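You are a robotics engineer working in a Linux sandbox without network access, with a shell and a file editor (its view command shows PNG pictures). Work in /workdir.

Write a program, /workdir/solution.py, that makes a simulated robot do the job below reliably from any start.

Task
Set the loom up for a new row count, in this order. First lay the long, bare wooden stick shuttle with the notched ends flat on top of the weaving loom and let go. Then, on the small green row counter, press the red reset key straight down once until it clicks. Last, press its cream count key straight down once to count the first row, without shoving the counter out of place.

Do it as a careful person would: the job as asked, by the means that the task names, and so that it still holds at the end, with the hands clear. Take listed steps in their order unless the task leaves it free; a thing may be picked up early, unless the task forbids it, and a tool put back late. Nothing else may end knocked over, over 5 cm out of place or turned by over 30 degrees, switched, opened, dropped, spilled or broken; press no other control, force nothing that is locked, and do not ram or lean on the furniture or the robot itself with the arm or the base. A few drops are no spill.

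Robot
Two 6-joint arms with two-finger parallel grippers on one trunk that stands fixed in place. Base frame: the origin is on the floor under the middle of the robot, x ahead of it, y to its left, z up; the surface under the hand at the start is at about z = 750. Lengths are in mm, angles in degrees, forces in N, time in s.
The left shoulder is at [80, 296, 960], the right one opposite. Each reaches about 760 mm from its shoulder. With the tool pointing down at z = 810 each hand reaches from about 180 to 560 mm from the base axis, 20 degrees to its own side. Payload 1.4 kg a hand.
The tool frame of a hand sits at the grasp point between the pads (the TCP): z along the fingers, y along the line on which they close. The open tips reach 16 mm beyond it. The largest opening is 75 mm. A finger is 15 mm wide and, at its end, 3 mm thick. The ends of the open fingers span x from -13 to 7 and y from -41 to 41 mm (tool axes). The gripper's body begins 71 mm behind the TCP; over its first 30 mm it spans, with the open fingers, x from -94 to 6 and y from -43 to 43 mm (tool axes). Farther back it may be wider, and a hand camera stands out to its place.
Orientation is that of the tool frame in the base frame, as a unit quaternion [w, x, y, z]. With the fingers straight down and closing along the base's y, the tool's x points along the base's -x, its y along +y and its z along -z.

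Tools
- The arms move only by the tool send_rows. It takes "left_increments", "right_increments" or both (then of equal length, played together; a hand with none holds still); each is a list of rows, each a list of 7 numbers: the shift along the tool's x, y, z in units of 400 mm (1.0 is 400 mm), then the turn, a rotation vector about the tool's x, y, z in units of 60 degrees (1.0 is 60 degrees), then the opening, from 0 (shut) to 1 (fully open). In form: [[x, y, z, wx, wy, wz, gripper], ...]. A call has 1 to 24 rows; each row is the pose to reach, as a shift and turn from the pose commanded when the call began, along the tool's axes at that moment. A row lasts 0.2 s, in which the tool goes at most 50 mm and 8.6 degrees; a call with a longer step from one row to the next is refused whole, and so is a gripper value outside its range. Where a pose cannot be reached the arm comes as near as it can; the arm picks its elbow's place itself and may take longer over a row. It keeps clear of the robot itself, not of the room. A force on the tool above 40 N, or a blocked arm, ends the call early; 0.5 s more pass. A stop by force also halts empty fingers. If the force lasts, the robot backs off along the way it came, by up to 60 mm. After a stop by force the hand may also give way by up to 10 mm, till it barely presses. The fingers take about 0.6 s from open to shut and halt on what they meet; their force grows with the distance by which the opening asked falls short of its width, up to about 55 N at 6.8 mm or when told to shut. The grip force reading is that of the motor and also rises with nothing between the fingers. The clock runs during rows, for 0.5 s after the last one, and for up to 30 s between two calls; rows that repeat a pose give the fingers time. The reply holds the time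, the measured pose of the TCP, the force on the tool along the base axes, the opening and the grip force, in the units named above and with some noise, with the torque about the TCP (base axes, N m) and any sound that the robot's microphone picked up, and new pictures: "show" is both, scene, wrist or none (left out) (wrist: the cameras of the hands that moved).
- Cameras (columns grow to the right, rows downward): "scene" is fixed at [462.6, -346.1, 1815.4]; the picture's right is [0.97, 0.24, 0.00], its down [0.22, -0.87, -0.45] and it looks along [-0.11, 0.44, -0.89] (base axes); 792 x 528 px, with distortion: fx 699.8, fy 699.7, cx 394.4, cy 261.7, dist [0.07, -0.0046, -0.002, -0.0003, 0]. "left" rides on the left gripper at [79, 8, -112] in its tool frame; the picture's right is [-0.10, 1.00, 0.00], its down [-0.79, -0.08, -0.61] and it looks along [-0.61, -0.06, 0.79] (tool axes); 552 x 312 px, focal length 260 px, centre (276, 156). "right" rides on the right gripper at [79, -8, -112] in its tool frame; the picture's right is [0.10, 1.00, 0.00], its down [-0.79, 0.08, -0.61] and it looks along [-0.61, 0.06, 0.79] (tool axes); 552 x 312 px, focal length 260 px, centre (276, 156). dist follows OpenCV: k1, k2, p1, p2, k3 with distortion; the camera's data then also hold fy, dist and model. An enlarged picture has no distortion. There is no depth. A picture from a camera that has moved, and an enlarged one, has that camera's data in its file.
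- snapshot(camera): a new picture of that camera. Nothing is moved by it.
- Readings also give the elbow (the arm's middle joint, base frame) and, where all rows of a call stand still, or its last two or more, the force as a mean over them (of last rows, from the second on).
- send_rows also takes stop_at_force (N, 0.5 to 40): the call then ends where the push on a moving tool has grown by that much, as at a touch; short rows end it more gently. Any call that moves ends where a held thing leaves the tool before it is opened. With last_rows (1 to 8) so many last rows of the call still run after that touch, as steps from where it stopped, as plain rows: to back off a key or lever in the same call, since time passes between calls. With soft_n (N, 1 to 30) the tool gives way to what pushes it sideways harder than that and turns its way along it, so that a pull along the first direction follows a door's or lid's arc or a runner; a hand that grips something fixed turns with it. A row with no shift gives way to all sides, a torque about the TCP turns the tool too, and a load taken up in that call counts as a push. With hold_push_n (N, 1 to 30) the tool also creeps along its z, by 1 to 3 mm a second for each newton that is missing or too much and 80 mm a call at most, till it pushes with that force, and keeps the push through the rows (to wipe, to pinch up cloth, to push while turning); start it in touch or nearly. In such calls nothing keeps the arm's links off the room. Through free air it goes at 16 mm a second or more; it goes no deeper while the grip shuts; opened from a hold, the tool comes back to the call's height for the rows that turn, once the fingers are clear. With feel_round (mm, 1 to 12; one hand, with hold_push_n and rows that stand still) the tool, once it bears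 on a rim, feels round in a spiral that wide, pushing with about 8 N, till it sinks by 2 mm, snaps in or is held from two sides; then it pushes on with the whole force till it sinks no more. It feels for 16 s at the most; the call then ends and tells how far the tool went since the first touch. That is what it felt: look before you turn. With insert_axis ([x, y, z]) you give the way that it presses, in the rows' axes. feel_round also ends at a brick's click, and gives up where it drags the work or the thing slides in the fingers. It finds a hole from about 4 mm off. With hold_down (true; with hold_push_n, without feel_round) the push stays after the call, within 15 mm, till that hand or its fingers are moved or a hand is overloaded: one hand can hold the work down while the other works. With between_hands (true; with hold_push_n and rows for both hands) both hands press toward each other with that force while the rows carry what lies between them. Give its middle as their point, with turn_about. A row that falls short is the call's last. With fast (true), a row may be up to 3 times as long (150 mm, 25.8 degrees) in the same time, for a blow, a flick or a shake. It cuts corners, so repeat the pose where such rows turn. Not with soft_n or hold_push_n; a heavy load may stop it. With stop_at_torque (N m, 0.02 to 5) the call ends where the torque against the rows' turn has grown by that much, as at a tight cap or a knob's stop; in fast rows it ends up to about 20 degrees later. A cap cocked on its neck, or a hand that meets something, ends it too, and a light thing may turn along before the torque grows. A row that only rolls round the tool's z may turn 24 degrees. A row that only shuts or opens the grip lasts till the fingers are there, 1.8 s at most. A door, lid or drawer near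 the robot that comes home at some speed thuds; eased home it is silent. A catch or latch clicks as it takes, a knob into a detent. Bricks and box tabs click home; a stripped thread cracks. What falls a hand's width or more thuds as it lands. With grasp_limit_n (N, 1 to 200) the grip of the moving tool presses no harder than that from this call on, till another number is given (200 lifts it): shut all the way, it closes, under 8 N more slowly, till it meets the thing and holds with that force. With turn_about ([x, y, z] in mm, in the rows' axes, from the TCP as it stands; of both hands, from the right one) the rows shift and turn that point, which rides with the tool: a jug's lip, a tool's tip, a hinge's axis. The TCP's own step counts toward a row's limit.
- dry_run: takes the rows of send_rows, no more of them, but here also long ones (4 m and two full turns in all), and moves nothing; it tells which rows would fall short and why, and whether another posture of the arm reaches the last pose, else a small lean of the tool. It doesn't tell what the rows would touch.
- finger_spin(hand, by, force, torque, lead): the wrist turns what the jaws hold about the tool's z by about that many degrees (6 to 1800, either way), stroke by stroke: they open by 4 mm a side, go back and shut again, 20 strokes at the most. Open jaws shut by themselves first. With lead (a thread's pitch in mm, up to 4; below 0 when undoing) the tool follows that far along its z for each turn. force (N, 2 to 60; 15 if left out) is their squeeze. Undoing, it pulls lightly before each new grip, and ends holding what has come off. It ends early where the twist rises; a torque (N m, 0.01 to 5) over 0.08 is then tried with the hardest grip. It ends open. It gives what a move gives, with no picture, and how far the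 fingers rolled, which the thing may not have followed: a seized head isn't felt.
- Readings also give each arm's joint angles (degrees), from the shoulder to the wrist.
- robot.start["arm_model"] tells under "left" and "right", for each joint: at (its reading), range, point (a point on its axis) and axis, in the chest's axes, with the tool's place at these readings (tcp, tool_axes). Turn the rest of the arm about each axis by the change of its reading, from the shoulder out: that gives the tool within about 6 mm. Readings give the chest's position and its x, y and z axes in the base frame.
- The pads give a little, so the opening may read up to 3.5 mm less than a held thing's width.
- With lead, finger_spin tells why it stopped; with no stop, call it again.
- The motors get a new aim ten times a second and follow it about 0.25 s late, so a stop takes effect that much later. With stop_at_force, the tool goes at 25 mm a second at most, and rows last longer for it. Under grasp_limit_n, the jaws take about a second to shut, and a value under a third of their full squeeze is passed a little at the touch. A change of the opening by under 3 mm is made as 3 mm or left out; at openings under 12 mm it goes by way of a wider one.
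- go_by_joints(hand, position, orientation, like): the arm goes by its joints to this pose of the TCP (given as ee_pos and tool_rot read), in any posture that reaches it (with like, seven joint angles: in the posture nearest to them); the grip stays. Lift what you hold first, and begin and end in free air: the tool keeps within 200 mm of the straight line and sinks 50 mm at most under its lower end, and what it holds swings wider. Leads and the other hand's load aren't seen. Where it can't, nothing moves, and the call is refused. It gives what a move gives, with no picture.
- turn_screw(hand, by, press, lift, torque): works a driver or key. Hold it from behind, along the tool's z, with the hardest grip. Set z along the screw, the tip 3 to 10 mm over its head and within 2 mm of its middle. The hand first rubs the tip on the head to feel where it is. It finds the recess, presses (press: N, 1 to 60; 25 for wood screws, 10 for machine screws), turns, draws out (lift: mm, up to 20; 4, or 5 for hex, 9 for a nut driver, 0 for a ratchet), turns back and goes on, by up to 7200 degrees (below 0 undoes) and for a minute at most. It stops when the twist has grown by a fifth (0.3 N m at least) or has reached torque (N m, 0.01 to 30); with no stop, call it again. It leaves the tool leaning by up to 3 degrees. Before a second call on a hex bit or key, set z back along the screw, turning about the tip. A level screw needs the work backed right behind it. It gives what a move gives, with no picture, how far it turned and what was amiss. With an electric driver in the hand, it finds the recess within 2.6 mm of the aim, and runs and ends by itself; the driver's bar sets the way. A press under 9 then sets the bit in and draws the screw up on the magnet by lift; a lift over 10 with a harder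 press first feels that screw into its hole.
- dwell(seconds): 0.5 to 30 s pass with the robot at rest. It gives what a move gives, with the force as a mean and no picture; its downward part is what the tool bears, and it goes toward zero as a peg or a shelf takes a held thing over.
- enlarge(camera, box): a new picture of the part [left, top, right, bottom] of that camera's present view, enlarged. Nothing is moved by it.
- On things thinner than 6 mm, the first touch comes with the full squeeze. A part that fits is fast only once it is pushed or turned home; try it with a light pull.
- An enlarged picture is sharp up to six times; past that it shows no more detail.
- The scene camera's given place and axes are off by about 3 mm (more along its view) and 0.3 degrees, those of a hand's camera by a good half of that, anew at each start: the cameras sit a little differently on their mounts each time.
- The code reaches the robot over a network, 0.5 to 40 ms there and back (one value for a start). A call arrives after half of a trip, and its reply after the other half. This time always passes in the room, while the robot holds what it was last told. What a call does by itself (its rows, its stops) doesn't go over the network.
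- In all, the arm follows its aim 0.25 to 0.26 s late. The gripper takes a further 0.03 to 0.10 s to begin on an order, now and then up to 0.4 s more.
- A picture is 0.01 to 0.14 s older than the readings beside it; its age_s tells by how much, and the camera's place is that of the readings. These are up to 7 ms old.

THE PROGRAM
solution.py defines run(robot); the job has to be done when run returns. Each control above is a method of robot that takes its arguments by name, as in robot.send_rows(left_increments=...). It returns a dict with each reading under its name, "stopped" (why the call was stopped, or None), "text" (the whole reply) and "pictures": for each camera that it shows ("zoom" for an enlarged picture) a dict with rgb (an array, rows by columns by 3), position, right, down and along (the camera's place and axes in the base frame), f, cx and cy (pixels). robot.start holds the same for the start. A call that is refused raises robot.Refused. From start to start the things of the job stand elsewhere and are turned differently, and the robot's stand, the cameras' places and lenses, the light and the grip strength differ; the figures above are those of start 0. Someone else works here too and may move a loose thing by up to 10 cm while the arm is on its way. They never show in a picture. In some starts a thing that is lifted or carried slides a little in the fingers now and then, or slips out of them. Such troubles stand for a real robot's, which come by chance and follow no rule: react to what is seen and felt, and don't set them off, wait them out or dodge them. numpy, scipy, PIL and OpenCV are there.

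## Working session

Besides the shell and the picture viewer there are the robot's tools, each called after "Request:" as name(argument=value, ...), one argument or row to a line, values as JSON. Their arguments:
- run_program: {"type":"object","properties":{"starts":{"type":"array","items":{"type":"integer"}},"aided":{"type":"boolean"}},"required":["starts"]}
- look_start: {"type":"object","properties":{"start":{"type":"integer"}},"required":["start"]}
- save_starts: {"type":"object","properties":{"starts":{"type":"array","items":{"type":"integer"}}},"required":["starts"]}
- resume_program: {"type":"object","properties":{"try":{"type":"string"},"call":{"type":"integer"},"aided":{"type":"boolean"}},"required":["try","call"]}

Start 0 reads:
time_s: 0.0
left_ee_pos: [397.2, 231.2, 930.9]
left_tool_rot: [-0.008, 0.0, 1.0, 0.004]
left_wrist_force: [-0.6, -0.3, -0.4]
left_ft_torque: [0.0, 0.0, 0.0]
left_grip_width: 74.9
left_finger_force: 0.0
left_joint angles: [10.4, 27.2, 0.0, 82.1, 71.7, 90.4, 10.4]
left_elbow: [198.0, 275.1, 1195.1]
right_ee_pos: [279.8, -435.2, 978.6]
right_tool_rot: [-0.001, 0.001, 1.0, -0.004]
right_wrist_force: [0.7, 0.5, -0.4]
right_ft_torque: [0.0, 0.0, -0.01]
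right_grip_width: 74.9
right_finger_force: 0.0
right_joint angles: [-26.9, 5.1, 0.0, 99.6, 75.1, 90.5, -26.7]
right_elbow: [99.0, -320.1, 1223.1]
chest position: [-0.1, 0.2, 960.0]
chest axes: [[1.0, 0.0004, 0.0], [-0.0004, 1.0, 0.0], [0.0, 0.0, 1.0]]
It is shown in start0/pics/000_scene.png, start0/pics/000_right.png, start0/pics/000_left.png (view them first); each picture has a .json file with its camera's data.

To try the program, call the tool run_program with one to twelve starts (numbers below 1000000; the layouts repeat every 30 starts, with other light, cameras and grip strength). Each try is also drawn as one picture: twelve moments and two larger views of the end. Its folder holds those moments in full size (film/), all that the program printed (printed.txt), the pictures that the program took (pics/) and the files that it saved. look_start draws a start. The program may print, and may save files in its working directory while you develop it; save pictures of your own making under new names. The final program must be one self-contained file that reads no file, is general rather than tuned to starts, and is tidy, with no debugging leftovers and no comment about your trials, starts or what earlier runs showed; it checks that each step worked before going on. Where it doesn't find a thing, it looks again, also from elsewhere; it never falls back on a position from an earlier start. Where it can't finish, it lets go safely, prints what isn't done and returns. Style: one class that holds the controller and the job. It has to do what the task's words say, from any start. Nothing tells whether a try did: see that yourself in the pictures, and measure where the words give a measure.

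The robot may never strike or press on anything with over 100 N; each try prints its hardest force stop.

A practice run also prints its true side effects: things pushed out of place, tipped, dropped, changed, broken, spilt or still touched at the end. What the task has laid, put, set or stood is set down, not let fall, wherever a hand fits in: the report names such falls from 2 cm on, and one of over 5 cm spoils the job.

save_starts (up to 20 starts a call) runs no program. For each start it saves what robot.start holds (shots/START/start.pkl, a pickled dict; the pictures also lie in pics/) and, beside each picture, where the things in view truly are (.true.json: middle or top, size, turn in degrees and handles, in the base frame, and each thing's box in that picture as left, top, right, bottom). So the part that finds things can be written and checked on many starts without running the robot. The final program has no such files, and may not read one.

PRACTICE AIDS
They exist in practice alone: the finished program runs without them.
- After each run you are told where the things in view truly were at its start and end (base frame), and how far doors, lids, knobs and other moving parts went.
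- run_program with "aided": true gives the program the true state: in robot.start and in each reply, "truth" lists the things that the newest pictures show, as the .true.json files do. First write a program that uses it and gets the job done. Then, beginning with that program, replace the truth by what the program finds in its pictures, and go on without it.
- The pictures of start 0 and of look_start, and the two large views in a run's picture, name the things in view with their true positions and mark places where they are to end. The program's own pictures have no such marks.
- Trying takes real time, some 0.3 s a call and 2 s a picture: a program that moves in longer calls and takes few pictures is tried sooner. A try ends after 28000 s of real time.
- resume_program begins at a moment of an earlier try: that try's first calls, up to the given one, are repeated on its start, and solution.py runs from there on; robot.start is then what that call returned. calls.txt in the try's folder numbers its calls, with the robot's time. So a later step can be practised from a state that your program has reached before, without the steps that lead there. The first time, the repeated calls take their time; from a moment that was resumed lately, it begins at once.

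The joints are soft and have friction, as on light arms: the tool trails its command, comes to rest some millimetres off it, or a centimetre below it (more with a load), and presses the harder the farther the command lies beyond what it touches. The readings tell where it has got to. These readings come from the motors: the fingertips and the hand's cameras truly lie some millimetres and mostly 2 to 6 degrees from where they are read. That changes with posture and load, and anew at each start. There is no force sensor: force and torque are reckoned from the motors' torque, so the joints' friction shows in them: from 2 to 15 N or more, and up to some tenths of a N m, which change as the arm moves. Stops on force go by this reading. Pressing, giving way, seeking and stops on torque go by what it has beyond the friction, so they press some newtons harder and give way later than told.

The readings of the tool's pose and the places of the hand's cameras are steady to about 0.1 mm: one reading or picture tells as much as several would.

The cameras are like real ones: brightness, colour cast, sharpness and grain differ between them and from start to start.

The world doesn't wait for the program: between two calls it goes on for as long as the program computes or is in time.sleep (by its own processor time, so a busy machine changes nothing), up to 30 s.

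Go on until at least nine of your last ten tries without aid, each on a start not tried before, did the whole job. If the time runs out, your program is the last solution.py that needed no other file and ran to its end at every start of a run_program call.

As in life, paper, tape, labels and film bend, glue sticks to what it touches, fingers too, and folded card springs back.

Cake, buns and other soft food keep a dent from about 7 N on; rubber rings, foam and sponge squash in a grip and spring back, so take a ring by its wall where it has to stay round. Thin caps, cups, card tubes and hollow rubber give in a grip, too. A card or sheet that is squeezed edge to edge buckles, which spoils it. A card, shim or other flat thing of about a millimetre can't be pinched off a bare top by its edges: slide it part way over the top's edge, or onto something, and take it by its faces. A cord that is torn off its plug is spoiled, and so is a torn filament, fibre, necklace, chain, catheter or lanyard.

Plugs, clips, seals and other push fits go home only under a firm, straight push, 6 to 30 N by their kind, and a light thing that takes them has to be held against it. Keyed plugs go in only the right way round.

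```bash
cd /workdir; ls -laR . | head -50; cat start0/pics/*.json; nproc; python3 -V; python3 -c "import cv2, scipy, numpy; print(cv2.__version__, scipy.__version__, numpy.__version__)"; pip list 2>/dev/null
```

```text
.:
total 16
drwxr-xr-x  4 agent agent 4096 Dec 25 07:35 .
drwxr-xr-x 22 root  root  4096 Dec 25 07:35 ..
drwxr-xr-x  2 agent agent 4096 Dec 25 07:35 pics
drwxr-xr-x  3 agent agent 4096 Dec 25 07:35 start0

./pics:
total 8
drwxr-xr-x 2 agent agent 4096 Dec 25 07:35 .
drwxr-xr-x 4 agent agent 4096 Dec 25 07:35 ..

./start0:
total 12
drwxr-xr-x 3 agent agent 4096 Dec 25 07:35 .
drwxr-xr-x 4 agent agent 4096 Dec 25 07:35 ..
drwxr-xr-x 2 agent agent 4096 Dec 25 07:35 pics

./start0/pics:
total 1252
drwxr-xr-x 2 agent agent   4096 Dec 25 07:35 .
drwxr-xr-x 3 agent agent   4096 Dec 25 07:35 ..
-rw-r--r-- 1 agent agent    197 Jan  1  1970 000_left.json
-rw-r--r-- 1 agent agent 316743 Jan  1  1970 000_left.png
-rw-r--r-- 1 agent agent    197 Jan  1  1970 000_right.json
-rw-r--r-- 1 agent agent 274249 Jan  1  1970 000_right.png
-rw-r--r-- 1 agent agent    273 Jan  1  1970 000_scene.json
-rw-r--r-- 1 agent agent 666726 Jan  1  1970 000_scene.png
{"position": [318.8, 238.8, 1044.4], "right": [0.0965, 0.9953, 0.0093], "down": [0.7968, -0.0829, 0.5984], "along": [0.5964, -0.0503, -0.8011], "f": 260.0, "cx": 276.0, "cy": 156.0, "age_s": 0.026}{"position": [200.4, -441.9, 1090.9], "right": [-0.0953, 0.9954, -0.0073], "down": [0.7882, 0.0799, 0.6101], "along": [0.608, 0.0524, -0.7923], "f": 260.0, "cx": 276.0, "cy": 156.0, "age_s": 0.033}{"position": [462.6, -346.1, 1815.4], "right": [0.9702, 0.2423, 0.0], "down": [0.2166, -0.8672, -0.4485], "along": [-0.1087, 0.4351, -0.8938], "f": 699.8, "cx": 394.4, "cy": 261.7, "fy": 699.7, "dist": [0.07, -0.0046, -0.002, -0.0003, 0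], "model": "radial", "age_s": 0.028}2
Python 3.13.15
4.12.0 1.16.1 2.3.5
```

View /workdir/start0/pics/000_scene.png

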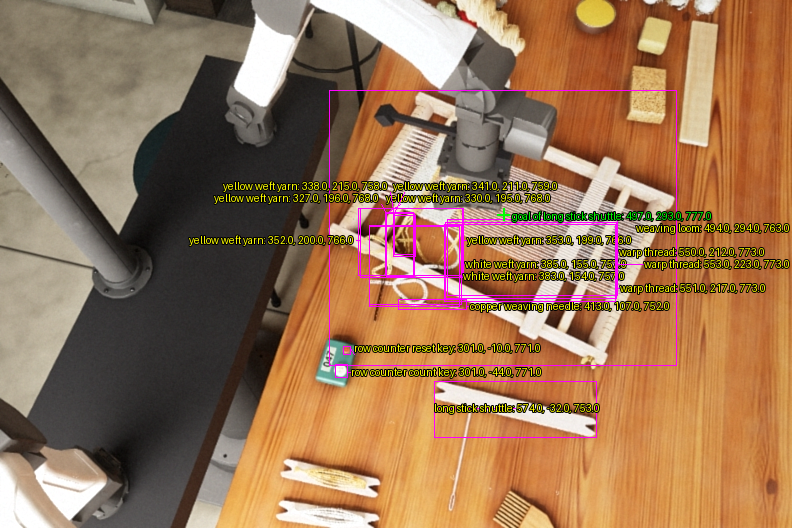

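View /workdir/start0/pics/000_right.png

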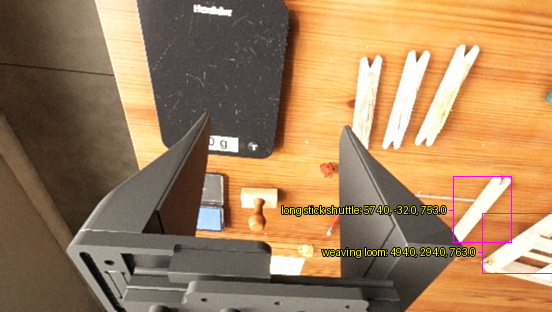

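View /workdir/start0/pics/000_left.png

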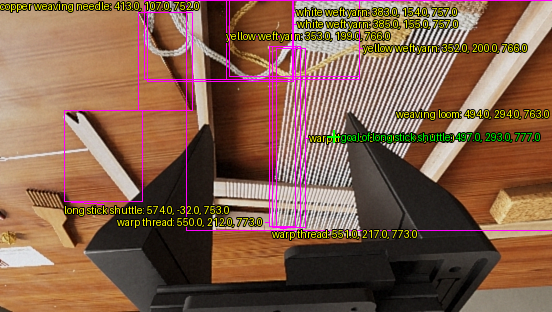

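Request:
save_starts(
  starts=[0,1,2,3,4,5,6,7,8,9,10,11,12,13,14,15,16,17,18,19],
)

```text
shots/0: start.pkl, pics/000_scene.true.json, pics/000_right.true.json, pics/000_left.true.json
shots/1: start.pkl, pics/000_scene.true.json, pics/000_right.true.json, pics/000_left.true.json
shots/2: start.pkl, pics/000_scene.true.json, pics/000_right.true.json, pics/000_left.true.json
shots/3: start.pkl, pics/000_scene.true.json, pics/000_right.true.json, pics/000_left.true.json
shots/4: start.pkl, pics/000_scene.true.json, pics/000_right.true.json, pics/000_left.true.json
shots/5: start.pkl, pics/000_scene.true.json, pics/000_right.true.json, pics/000_left.true.json
shots/6: start.pkl, pics/000_scene.true.json, pics/000_right.true.json, pics/000_left.true.json
shots/7: start.pkl, pics/000_scene.true.json, pics/000_right.true.json, pics/000_left.true.json
shots/8: start.pkl, pics/000_scene.true.json, pics/000_right.true.json, pics/000_left.true.json
shots/9: start.pkl, pics/000_scene.true.json, pics/000_right.true.json, pics/000_left.true.json
shots/10: start.pkl, pics/000_scene.true.json, pics/000_right.true.json, pics/000_left.true.json
shots/11: start.pkl, pics/000_scene.true.json, pics/000_right.true.json, pics/000_left.true.json
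shots/12: start.pkl, pics/000_scene.true.json, pics/000_right.true.json, pics/000_left.true.json
shots/13: start.pkl, pics/000_scene.true.json, pics/000_right.true.json, pics/000_left.true.json
shots/14: start.pkl, pics/000_scene.true.json, pics/000_right.true.json, pics/000_left.true.json
shots/15: start.pkl, pics/000_scene.true.json, pics/000_right.true.json, pics/000_left.true.json
shots/16: start.pkl, pics/000_scene.true.json, pics/000_right.true.json, pics/000_left.true.json
shots/17: start.pkl, pics/000_scene.true.json, pics/000_right.true.json, pics/000_left.true.json
shots/18: start.pkl, pics/000_scene.true.json, pics/000_right.true.json, pics/000_left.true.json
shots/19: start.pkl, pics/000_scene.true.json, pics/000_right.true.json, pics/000_left.true.json
```

Request:
save_starts(
  starts=[20,21,22,23,24,25,26,27,28,29,30,31,32,33,34,35,36,37,38,39],
)

```text
shots/20: start.pkl, pics/000_scene.true.json, pics/000_right.true.json, pics/000_left.true.json
shots/21: start.pkl, pics/000_scene.true.json, pics/000_right.true.json, pics/000_left.true.json
shots/22: start.pkl, pics/000_scene.true.json, pics/000_right.true.json, pics/000_left.true.json
shots/23: start.pkl, pics/000_scene.true.json, pics/000_right.true.json, pics/000_left.true.json
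shots/24: start.pkl, pics/000_scene.true.json, pics/000_right.true.json, pics/000_left.true.json
shots/25: start.pkl, pics/000_scene.true.json, pics/000_right.true.json, pics/000_left.true.json
shots/26: start.pkl, pics/000_scene.true.json, pics/000_right.true.json, pics/000_left.true.json
shots/27: start.pkl, pics/000_scene.true.json, pics/000_right.true.json, pics/000_left.true.json
shots/28: start.pkl, pics/000_scene.true.json, pics/000_right.true.json, pics/000_left.true.json
shots/29: start.pkl, pics/000_scene.true.json, pics/000_right.true.json, pics/000_left.true.json
shots/30: start.pkl, pics/000_scene.true.json, pics/000_right.true.json, pics/000_left.true.json
shots/31: start.pkl, pics/000_scene.true.json, pics/000_right.true.json, pics/000_left.true.json
shots/32: start.pkl, pics/000_scene.true.json, pics/000_right.true.json, pics/000_left.true.json
shots/33: start.pkl, pics/000_scene.true.json, pics/000_right.true.json, pics/000_left.true.json
shots/34: start.pkl, pics/000_scene.true.json, pics/000_right.true.json, pics/000_left.true.json
shots/35: start.pkl, pics/000_scene.true.json, pics/000_right.true.json, pics/000_left.true.json
shots/36: start.pkl, pics/000_scene.true.json, pics/000_right.true.json, pics/000_left.true.json
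shots/37: start.pkl, pics/000_scene.true.json, pics/000_right.true.json, pics/000_left.true.json
shots/38: start.pkl, pics/000_scene.true.json, pics/000_right.true.json, pics/000_left.true.json
shots/39: start.pkl, pics/000_scene.true.json, pics/000_right.true.json, pics/000_left.true.json
```

```bash
cd /workdir; ls shots/0 shots/0/pics; cat shots/0/pics/000_scene.true.json; echo; python3 -c "
import pickle
d=pickle.load(open('shots/0/start.pkl','rb'))
for k,v in d.items():
    if k=='pictures':
        for c,p in v.items(): print(c,{a:(b.shape if a=='rgb' else b) for a,b in p.items()})
    else: print(k,v)
"
```

```text
shots/0:
pics
start.pkl

shots/0/pics:
000_left.json
000_left.png
000_left.true.json
000_right.json
000_right.png
000_right.true.json
000_scene.json
000_scene.png
000_scene.true.json
{"time_s": 0.0, "things": [{"name": "long stick shuttle", "centre": [574.0, -32.0, 753.0], "size": [250.0, 28.0, 7.0], "yaw": -180.0, "tilt": 0, "foot_top_z": [750.0, 757.0], "box": [434, 381, 596, 437]}, {"name": "weaving loom", "centre": [494.0, 294.0, 763.0], "size": [498.0, 335.0, 26.0], "yaw": -14.0, "tilt": 0, "foot_top_z": [750.0, 776.0], "box": [329, 90, 676, 365]}, {"name": "row counter reset key", "centre": [301.0, -10.0, 771.0], "moves": "slides", "axis": [0.0, 0.0, -1.0], "now": -0.0, "shut_open": [0.0, 2.0], "box": [343, 346, 350, 354]}, {"name": "row counter count key", "centre": [301.0, -44.0, 771.0], "moves": "slides", "axis": [0.0, 0.0, -1.0], "now": -0.0, "shut_open": [0.0, 2.0], "box": [335, 364, 347, 377]}, {"name": "yellow weft yarn", "centre": [353.0, 199.0, 766.0], "corners": [[272.0, 170.0, 775.0], [312.0, 138.0, 751.0], [433.0, 240.0, 776.0], [411.0, 308.0, 778.0]], "top_z": 780.0, "box": [358, 208, 463, 275]}, {"name": "yellow weft yarn", "centre":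 [352.0, 200.0, 766.0], "corners": [[274.0, 169.0, 774.0], [313.0, 135.0, 751.0], [430.0, 244.0, 776.0], [408.0, 308.0, 778.0]], "top_z": 781.0, "box": [360, 208, 462, 277]}, {"name": "yellow weft yarn", "centre": [330.0, 195.0, 768.0], "corners": [[327.0, 139.0, 751.0], [327.0, 139.0, 751.0], [346.0, 254.0, 775.0], [346.0, 254.0, 775.0]], "top_z": 784.0, "box": [386, 213, 414, 276]}, {"name": "yellow weft yarn", "centre": [327.0, 196.0, 768.0], "corners": [[324.0, 140.0, 751.0], [324.0, 140.0, 751.0], [345.0, 257.0, 775.0], [345.0, 257.0, 775.0]], "top_z": 783.0, "box": [385, 212, 413, 275]}, {"name": "yellow weft yarn", "centre": [341.0, 211.0, 759.0], "corners": [[348.0, 254.0, 773.0], [335.0, 188.0, 756.0], [351.0, 188.0, 752.0], [348.0, 254.0, 773.0]], "top_z": 773.0, "box": [393, 215, 415, 256]}, {"name": "yellow weft yarn", "centre": [338.0, 215.0, 758.0], "corners": [[346.0, 255.0, 773.0], [335.0, 191.0, 757.0], [348.0, 189.0, 751.0], [346.0, 255.0, 773.0]], "top_z": 773.0, "box": [394, 215, 414, 254]}, {"name": "white weft yarn", "centre": [385.0, 155.0, 757.0], "corners": [[303.0, 121.0, 751.0], [384.0, 100.0, 756.0], [441.0, 203.0, 751.0], [402.0, 247.0, 772.0]], "top_z": 778.0, "box": [369, 225, 461, 304]}, {"name": "white weft yarn", "centre": [383.0, 154.0, 757.0], "corners": [[301.0, 123.0, 751.0], [384.0, 97.0, 756.0], [438.0, 203.0, 751.0], [400.0, 245.0, 774.0]], "top_z": 778.0, "box": [369, 226, 459, 306]}, {"name": "copper weaving needle", "centre": [413.0, 107.0, 752.0], "size": [112.0, 7.0, 4.0], "yaw": 6.0, "tilt": 54, "foot_top_z": [748.0, 757.0], "box": [398, 299, 466, 309]}, {"name": "warp thread", "centre": [550.0, 212.0, 773.0], "corners": [[401.0, 247.0, 774.0], [699.0, 178.0, 774.0], [699.0, 178.0, 774.0], [401.0, 247.0, 774.0]], "top_z": 774.0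, "box": [444, 224, 615, 301]}, {"name": "warp thread", "centre": [551.0, 217.0, 773.0], "corners": [[403.0, 252.0, 774.0], [700.0, 182.0, 774.0], [700.0, 182.0, 774.0], [403.0, 252.0, 774.0]], "top_z": 774.0, "box": [445, 222, 616, 298]}, {"name": "warp thread", "centre": [553.0, 223.0, 773.0], "corners": [[405.0, 257.0, 774.0], [702.0, 189.0, 774.0], [702.0, 189.0, 774.0], [405.0, 257.0, 774.0]], "top_z": 774.0, "box": [447, 219, 617, 295]}]}
stopped None
text time_s: 0.0
left_ee_pos: [397.2, 231.2, 930.9]
left_tool_rot: [-0.008, 0.0, 1.0, 0.004]
left_wrist_force: [-0.6, -0.3, -0.4]
left_ft_torque: [0.0, 0.0, 0.0]
left_grip_width: 74.9
left_finger_force: 0.0
left_joint angles: [10.4, 27.2, 0.0, 82.1, 71.7, 90.4, 10.4]
left_elbow: [198.0, 275.1, 1195.1]
right_ee_pos: [279.8, -435.2, 978.6]
right_tool_rot: [-0.001, 0.001, 1.0, -0.004]
right_wrist_force: [0.7, 0.5, -0.4]
right_ft_torque: [0.0, 0.0, -0.01]
right_grip_width: 74.9
right_finger_force: 0.0
right_joint angles: [-26.9, 5.1, 0.0, 99.6, 75.1, 90.5, -26.7]
right_elbow: [99.0, -320.1, 1223.1]
chest position: [-0.1, 0.2, 960.0]
chest axes: [[1.0, 0.0004, 0.0], [-0.0004, 1.0, 0.0], [0.0, 0.0, 1.0]]
time_s 0.0
left_ee_pos [397.2, 231.2, 930.9]
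left_tool_rot [-0.008, 0.0, 1.0, 0.004]
left_wrist_force [-0.6, -0.3, -0.4]
left_ft_torque [0.0, 0.0, 0.0]
left_grip_width 74.9
left_finger_force 0.0
left_joint angles [10.4, 27.2, 0.0, 82.1, 71.7, 90.4, 10.4]
left_elbow [198.0, 275.1, 1195.1]
right_ee_pos [279.8, -435.2, 978.6]
right_tool_rot [-0.001, 0.001, 1.0, -0.004]
right_wrist_force [0.7, 0.5, -0.4]
right_ft_torque [0.0, 0.0, -0.01]
right_grip_width 74.9
right_finger_force 0.0
right_joint angles [-26.9, 5.1, 0.0, 99.6, 75.1, 90.5, -26.7]
right_elbow [99.0, -320.1, 1223.1]
chest position [-0.1, 0.2, 960.0]
chest axes [[1.0, 0.0004, 0.0], [-0.0004, 1.0, 0.0], [0.0, 0.0, 1.0]]
scene {'position': array([ 462.6, -346.1, 1815.4]), 'right': array([0.9702, 0.2423, 0.    ]), 'down': array([ 0.2166, -0.8672, -0.4485]), 'along': array([-0.1087,  0.4351, -0.8938]), 'f': 699.8, 'cx': 394.4, 'cy': 261.7, 'fy': 699.7, 'dist': array([ 0.07  , -0.0046, -0.002 , -0.0003,  0.    ]), 'model': 'radial', 'age_s': 0.028, 'rgb': (528, 792, 3)}
right {'position': array([ 200.4, -441.9, 1090.9]), 'right': array([-0.0953,  0.9954, -0.0073]), 'down': array([0.7882, 0.0799, 0.6101]), 'along': array([ 0.608 ,  0.0524, -0.7923]), 'f': 260.0, 'cx': 276.0, 'cy': 156.0, 'age_s': 0.033, 'rgb': (312, 552, 3)}
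left {'position': array([ 318.8,  238.8, 1044.4]), 'right': array([0.0965, 0.9953, 0.0093]), 'down': array([ 0.7968, -0.0829,  0.5984]), 'along': array([ 0.5964, -0.0503, -0.8011]), 'f': 260.0, 'cx': 276.0, 'cy': 156.0, 'age_s': 0.026, 'rgb': (312, 552, 3)}
arm_model {'left': {'at': [10.39, 27.16, 0.0, 82.13, 71.66, 90.38, 10.41], 'range': [[-148.0, 173.0], [-88.0, 118.0], [0.0, 0.0], [2.0, 175.0], [-88.0, 88.0], [2.0, 178.0], [-118.0, 118.0]], 'point': [[60.0, 300.0, -40.9], [79.7, 296.4, 0.0], [79.7, 296.4, 0.0], [198.2, 274.6, 234.9], [445.2, 229.3, 210.5], [482.8, 222.5, 135.9], [443.4, 229.9, 101.3]], 'axis': [[0.0, 0.0, -1.0], [0.1804, 0.9836, 0.0], [0.0, 0.0, 0.0], [0.1804, 0.9836, 0.0], [0.1804, 0.9836, 0.0], [0.9835, -0.1804, -0.0168], [0.0153, -0.0096, 0.9998]], 'slides': [False, False, False, False, False, False, False], 'tcp': [397.4, 231.2, -29.1], 'tool_axes': [[-0.9999, -0.0004, 0.0153], [-0.0002, 1.0, 0.0096], [-0.0153, 0.0096, -0.9998]]}, 'right': {'at': [-26.89, 5.08, 0.0, 99.6, 75.13, 90.49, -26.73], 'range': [[-148.0, 173.0], [-88.0, 118.0], [0.0, 0.0], [2.0, 175.0], [-88.0, 88.0], [2.0, 178.0], [-118.0, 118.0]], 'point': [[60.0, -300.0, -40.9], [77.8, -309.0, 0.0], [77.8, -309.0, 0.0], [98.7, -319.6, 263.0], [323.6, -433.7, 258.9], [359.1, -451.7, 185.0], [323.8, -434.1, 149.6]], 'axis': [[0.0, 0.0, 1.0], [0.4523, 0.8919, 0.0], [0.0, 0.0, 0.0], [0.4523, 0.8919, 0.0], [0.4523, 0.8919, 0.0], [-0.8919, 0.4523, -0.0032], [-0.001, -0.009, -1.0]], 'slides': [False, False, False, False, False, False, False], 'tcp': [279.7, -435.2, 18.6], 'tool_axes': [[-1.0, 0.0028, 0.0009], [0.0028, 1.0, -0.009], [-0.001, -0.009, -1.0]]}}
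```

```bash
cd /workdir; mkdir -p dev; cat > dev/m.py <<'E'
import pickle, json, numpy as np, cv2
from PIL import Image
for g in range(5):
    ims=[]
    for s in range(g*6,g*6+6):
        d=pickle.load(open(f'shots/{s}/start.pkl','rb'))
        im=d['pictures']['scene']['rgb'].copy()
        cv2.putText(im,str(s),(10,30),0,1,(255,0,0),2)
        ims.append(im)
    print([i.shape for i in ims])
    Image.fromarray(np.vstack([np.hstack(ims[i:i+2]) for i in (0,2,4)])).save(f'dev/g{g}.png')
for s in range(40):
    d=pickle.load(open(f'shots/{s}/start.pkl','rb'))
    t={}
    for c in ('scene','left','right'):
        for x in json.load(open(f'shots/{s}/pics/000_{c}.true.json'))['things']: t[x['name']]=x
    def f(n):
        x=t.get(n)
        return None if x is None else (x['centre'],x.get('yaw'),x.get('size'))
    print(s,f('long stick shuttle'),f('weaving loom'),f('row counter reset key')[0] if f('row counter reset key') else None,f('row counter count key')[0] if f('row counter count key') else None, d['pictures']['scene']['position'],d['left_ee_pos'],d['right_ee_pos'])
E
python3 dev/m.py
```

```text
[(528, 792, 3), (528, 792, 3), (528, 792, 3), (528, 792, 3), (528, 792, 3), (528, 792, 3)]
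[(528, 792, 3), (528, 792, 3), (528, 792, 3), (528, 792, 3), (528, 792, 3), (528, 792, 3)]
[(528, 792, 3), (528, 792, 3), (528, 792, 3), (528, 792, 3), (528, 792, 3), (528, 792, 3)]
[(528, 792, 3), (528, 792, 3), (528, 792, 3), (528, 792, 3), (528, 792, 3), (528, 792, 3)]
[(528, 792, 3), (528, 792, 3), (528, 792, 3), (528, 792, 3), (528, 792, 3), (528, 792, 3)]
0 ([574.0, -32.0, 753.0], -180.0, [250.0, 28.0, 7.0]) ([494.0, 294.0, 763.0], -14.0, [498.0, 335.0, 26.0]) [301.0, -10.0, 771.0] [301.0, -44.0, 771.0] [ 462.6 -346.1 1815.4] [397.2, 231.2, 930.9] [279.8, -435.2, 978.6]
1 ([591.0, -47.0, 753.0], -4.0, [250.0, 28.0, 7.0]) ([494.0, 244.0, 763.0], -14.0, [498.0, 335.0, 26.0]) [301.0, -60.0, 771.0] [301.0, -94.0, 771.0] [ 566.7  206.3 1812.6] [370.1, 133.7, 932.1] [308.6, -123.8, 985.4]
2 ([535.0, 17.0, 753.0], 172.0, [250.0, 28.0, 7.0]) ([544.0, 294.0, 763.0], -14.0, [498.0, 335.0, 26.0]) [351.0, -10.0, 771.0] [351.0, -44.0, 771.0] [ 318.4  -99.  1765.3] [300.4, 145.1, 977.5] [370.3, -132.6, 932.4]
3 ([616.0, -43.0, 753.0], 171.0, [250.0, 28.0, 7.0]) ([494.0, 244.0, 763.0], -14.0, [498.0, 335.0, 26.0]) [301.0, -60.0, 771.0] [301.0, -94.0, 771.0] [ 698.6  -62.  1736.4] [343.7, 195.6, 963.4] [395.9, -198.1, 932.1]
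4 ([566.0, 3.0, 753.0], -7.0, [250.0, 28.0, 7.0]) ([494.0, 294.0, 763.0], -14.0, [498.0, 335.0, 26.0]) [301.0, -10.0, 771.0] [301.0, -44.0, 771.0] [ 466.9  268.6 1839. ] [277.2, 184.5, 1006.0] [323.4, -76.9, 932.1]
5 ([566.0, -25.0, 753.0], 7.0, [250.0, 28.0, 7.0]) ([494.0, 244.0, 763.0], -14.0, [498.0, 335.0, 26.0]) [301.0, -60.0, 771.0] [301.0, -94.0, 771.0] [ 309.9  -12.3 1796.9] [296.3, 156.0, 987.0] [363.6, -154.3, 932.3]
6 ([415.0, -51.0, 753.0], 10.0, [250.0, 28.0, 7.0]) ([444.0, 244.0, 763.0], -14.0, [498.0, 335.0, 26.0]) [251.0, -60.0, 771.0] [251.0, -94.0, 771.0] [ 288.6  112.3 1816.2] [253.0, 104.2, 1013.7] [366.6, -145.3, 932.7]
7 ([509.0, -38.0, 753.0], -177.0, [250.0, 28.0, 7.0]) ([494.0, 244.0, 763.0], -14.0, [498.0, 335.0, 26.0]) [301.0, -60.0, 771.0] [301.0, -94.0, 771.0] [ 275.6  178.7 1813.8] [313.4, 112.3, 953.4] [302.8, -137.5, 1011.8]
8 ([531.0, -53.0, 753.0], 15.0, [250.0, 28.0, 7.0]) ([494.0, 244.0, 763.0], -14.0, [498.0, 335.0, 26.0]) [301.0, -60.0, 771.0] [301.0, -94.0, 771.0] [ 563.3  267.1 1797. ] [311.3, 122.5, 1003.7] [365.5, -149.1, 931.9]
9 ([525.0, -47.0, 753.0], -3.0, [250.0, 28.0, 7.0]) ([494.0, 244.0, 763.0], -14.0, [498.0, 335.0, 26.0]) [301.0, -60.0, 771.0] [301.0, -94.0, 771.0] [ 504.8  196.1 1820. ] [310.9, 120.4, 963.6] [369.7, -133.9, 932.0]
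10 ([446.0, -58.0, 753.0], 12.0, [250.0, 28.0, 7.0]) ([444.0, 244.0, 763.0], -14.0, [498.0, 335.0, 26.0]) [251.0, -60.0, 771.0] [251.0, -94.0, 771.0] [ 158.   213.7 1796.6] [301.8, 145.7, 993.3] [300.4, -142.9, 1014.3]
11 ([456.0, -39.0, 753.0], -179.0, [250.0, 28.0, 7.0]) ([494.0, 244.0, 763.0], -14.0, [498.0, 335.0, 26.0]) [301.0, -60.0, 771.0] [301.0, -94.0, 771.0] [ 227.2  121.  1794.9] [304.3, 138.1, 1018.5] [357.4, -166.6, 932.2]
12 ([574.0, -57.0, 753.0], 171.0, [250.0, 28.0, 7.0]) ([494.0, 244.0, 763.0], -14.0, [498.0, 335.0, 26.0]) [301.0, -60.0, 771.0] [301.0, -94.0, 771.0] [ 152.2  165.6 1784.3] [306.7, 132.4, 998.3] [306.9, -131.3, 966.7]
13 ([507.0, -33.0, 753.0], 8.0, [250.0, 28.0, 7.0]) ([494.0, 244.0, 763.0], -14.0, [498.0, 335.0, 26.0]) [301.0, -60.0, 771.0] [301.0, -94.0, 771.0] [ 502.1  137.6 1815.5] [313.7, 114.3, 977.0] [300.6, -145.6, 981.3]
14 ([502.0, -40.0, 753.0], 179.0, [250.0, 28.0, 7.0]) ([544.0, 244.0, 763.0], -14.0, [498.0, 335.0, 26.0]) [351.0, -60.0, 771.0] [351.0, -94.0, 771.0] [ 573.7  337.5 1798.2] [359.5, 159.3, 932.3] [371.3, -131.8, 932.3]
15 ([533.0, -53.0, 753.0], -15.0, [250.0, 28.0, 7.0]) ([494.0, 244.0, 763.0], -14.0, [498.0, 335.0, 26.0]) [301.0, -60.0, 771.0] [301.0, -94.0, 771.0] [ 341.3  191.3 1814.9] [314.2, 109.4, 959.5] [366.7, -144.3, 932.4]
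16 ([433.0, -33.0, 753.0], -177.0, [250.0, 28.0, 7.0]) ([444.0, 244.0, 763.0], -14.0, [498.0, 335.0, 26.0]) None [251.0, -94.0, 771.0] [ 556.   124.  1805.3] [368.3, 144.9, 932.6] [305.6, -130.2, 992.0]
17 ([505.0, -58.0, 753.0], -176.0, [250.0, 28.0, 7.0]) ([444.0, 244.0, 763.0], -14.0, [498.0, 335.0, 26.0]) [251.0, -60.0, 771.0] [251.0, -94.0, 771.0] [ 629.7  363.6 1756.8] [353.8, 171.6, 931.1] [303.5, -138.2, 962.3]
18 ([490.0, -56.0, 753.0], -6.0, [250.0, 28.0, 7.0]) ([444.0, 244.0, 763.0], -14.0, [498.0, 335.0, 26.0]) [251.0, -60.0, 771.0] [251.0, -94.0, 771.0] [ 572.3  401.3 1780.6] [381.7, 205.8, 932.3] [316.3, -102.7, 972.2]
19 ([519.0, -38.0, 753.0], 5.0, [250.0, 28.0, 7.0]) ([544.0, 244.0, 763.0], -14.0, [498.0, 335.0, 26.0]) [351.0, -60.0, 771.0] [351.0, -94.0, 771.0] [ 537.7  217.2 1814.8] [301.8, 144.2, 1016.7] [363.4, -151.7, 932.0]
20 ([480.0, 11.0, 753.0], 6.0, [250.0, 28.0, 7.0]) ([494.0, 294.0, 763.0], -14.0, [498.0, 335.0, 26.0]) [301.0, -10.0, 771.0] [301.0, -44.0, 771.0] [ 599.9  395.7 1806.3] [312.2, 243.7, 1023.3] [328.9, -58.9, 932.4]
21 ([597.0, -35.0, 753.0], -169.0, [250.0, 28.0, 7.0]) ([494.0, 244.0, 763.0], -14.0, [498.0, 335.0, 26.0]) [301.0, -60.0, 771.0] [301.0, -94.0, 771.0] [ 414.3  349.8 1803.8] [365.1, 146.8, 932.8] [301.5, -140.9, 1013.5]
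22 ([636.0, -55.0, 753.0], -3.0, [250.0, 28.0, 7.0]) ([544.0, 244.0, 763.0], -14.0, [498.0, 335.0, 26.0]) [351.0, -60.0, 771.0] [351.0, -94.0, 771.0] [ 561.7  248.5 1846.4] [300.4, 146.2, 966.9] [264.5, -457.6, 984.8]
23 ([508.0, -45.0, 753.0], -4.0, [250.0, 28.0, 7.0]) ([494.0, 244.0, 763.0], -14.0, [498.0, 335.0, 26.0]) [301.0, -60.0, 771.0] [301.0, -94.0, 771.0] [ 403.4    5.7 1803.4] [370.2, 131.8, 932.0] [357.1, -166.1, 932.1]
24 ([560.0, -48.0, 753.0], -17.0, [250.0, 28.0, 7.0]) ([544.0, 244.0, 763.0], -14.0, [498.0, 335.0, 26.0]) [351.0, -60.0, 771.0] [351.0, -94.0, 771.0] [ 839.9  481.6 2073.4] [291.4, 165.7, 990.7] [303.7, -136.1, 1008.9]
25 ([523.0, 19.0, 753.0], 172.0, [250.0, 28.0, 7.0]) ([544.0, 294.0, 763.0], -14.0, [498.0, 335.0, 26.0]) [351.0, -10.0, 771.0] [351.0, -44.0, 771.0] [ 535.1  344.2 2183.7] [355.9, 173.4, 932.5] [264.9, -61.0, 987.8]
26 ([476.0, -40.0, 753.0], -11.0, [250.0, 28.0, 7.0]) ([444.0, 244.0, 763.0], -14.0, [498.0, 335.0, 26.0]) [251.0, -60.0, 771.0] [251.0, -94.0, 771.0] [ 487.7  271.  1820.7] [354.6, 172.2, 932.2] [317.4, -99.8, 932.5]
27 ([553.0, -42.0, 753.0], 17.0, [250.0, 28.0, 7.0]) ([494.0, 244.0, 763.0], -14.0, [498.0, 335.0, 26.0]) [301.0, -60.0, 771.0] [301.0, -94.0, 771.0] [ 450.8  273.2 1805.5] [287.7, 169.7, 1001.8] [360.9, -158.4, 931.4]
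28 ([450.0, -83.0, 753.0], -95.0, [250.0, 28.0, 7.0]) ([494.0, 294.0, 763.0], -14.0, [498.0, 335.0, 26.0]) [301.0, -10.0, 771.0] [301.0, -44.0, 771.0] [ 438.2   75.7 1923.1] [343.6, 195.7, 931.8] [348.2, -496.5, 933.4]
29 ([429.0, -33.0, 753.0], -3.0, [250.0, 28.0, 7.0]) ([444.0, 244.0, 763.0], -14.0, [498.0, 335.0, 26.0]) [251.0, -60.0, 771.0] [251.0, -94.0, 771.0] [ 650.8  283.9 1782.9] [302.6, 139.6, 973.5] [319.3, -93.8, 932.6]
30 ([574.0, -32.0, 753.0], -180.0, [250.0, 28.0, 7.0]) ([494.0, 294.0, 763.0], -14.0, [498.0, 335.0, 26.0]) [301.0, -10.0, 771.0] [301.0, -44.0, 771.0] [ 399.4 -218.5 1861.4] [403.3, 287.0, 931.7] [280.1, -435.3, 979.8]
31 ([591.0, -47.0, 753.0], -4.0, [250.0, 28.0, 7.0]) ([494.0, 244.0, 763.0], -14.0, [498.0, 335.0, 26.0]) [301.0, -60.0, 771.0] [301.0, -94.0, 771.0] [ 370.2  326.7 1819. ] [350.1, 180.8, 932.3] [315.3, -104.3, 982.3]
32 ([535.0, 17.0, 753.0], 172.0, [250.0, 28.0, 7.0]) ([544.0, 294.0, 763.0], -14.0, [498.0, 335.0, 26.0]) [351.0, -10.0, 771.0] [351.0, -44.0, 771.0] [ 338.4   34.2 1885.8] [295.2, 157.4, 1001.0] [282.3, -431.1, 972.3]
33 ([616.0, -43.0, 753.0], 171.0, [250.0, 28.0, 7.0]) ([494.0, 244.0, 763.0], -14.0, [498.0, 335.0, 26.0]) [301.0, -60.0, 771.0] [301.0, -94.0, 771.0] [ 554.8  373.  1769.1] [351.0, 181.6, 932.6] [351.0, -180.3, 961.4]
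34 ([566.0, 3.0, 753.0], -7.0, [250.0, 28.0, 7.0]) ([494.0, 294.0, 763.0], -14.0, [498.0, 335.0, 26.0]) [301.0, -10.0, 771.0] [301.0, -44.0, 771.0] [ 122.7   67.8 2143.6] [281.0, 177.6, 1009.2] [317.2, -101.0, 932.6]
35 ([566.0, -25.0, 753.0], 7.0, [250.0, 28.0, 7.0]) ([494.0, 244.0, 763.0], -14.0, [498.0, 335.0, 26.0]) [301.0, -60.0, 771.0] [301.0, -94.0, 771.0] [ 920.   200.3 2069.9] [294.8, 158.0, 1000.5] [308.4, -126.3, 991.7]
36 ([415.0, -51.0, 753.0], 10.0, [250.0, 28.0, 7.0]) ([444.0, 244.0, 763.0], -14.0, [498.0, 335.0, 26.0]) [251.0, -60.0, 771.0] [251.0, -94.0, 771.0] [ 329.4  234.6 1829.5] [368.2, 145.6, 932.6] [316.4, -107.6, 984.9]
37 ([509.0, -38.0, 753.0], -177.0, [250.0, 28.0, 7.0]) ([494.0, 244.0, 763.0], -14.0, [498.0, 335.0, 26.0]) [301.0, -60.0, 771.0] [301.0, -94.0, 771.0] [ 546.1   68.6 1811. ] [373.4, 210.0, 932.4] [306.9, -130.3, 959.7]
38 ([531.0, -53.0, 753.0], 15.0, [250.0, 28.0, 7.0]) ([494.0, 244.0, 763.0], -14.0, [498.0, 335.0, 26.0]) [301.0, -60.0, 771.0] [301.0, -94.0, 771.0] [ 347.1  212.4 1814.5] [316.2, 106.3, 956.2] [368.5, -141.7, 931.9]
39 ([525.0, -47.0, 753.0], -3.0, [250.0, 28.0, 7.0]) ([494.0, 244.0, 763.0], -14.0, [498.0, 335.0, 26.0]) [301.0, -60.0, 771.0] [301.0, -94.0, 771.0] [ 261.7   44.5 1897.8] [298.5, 148.7, 1007.9] [331.4, -516.0, 932.7]
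```

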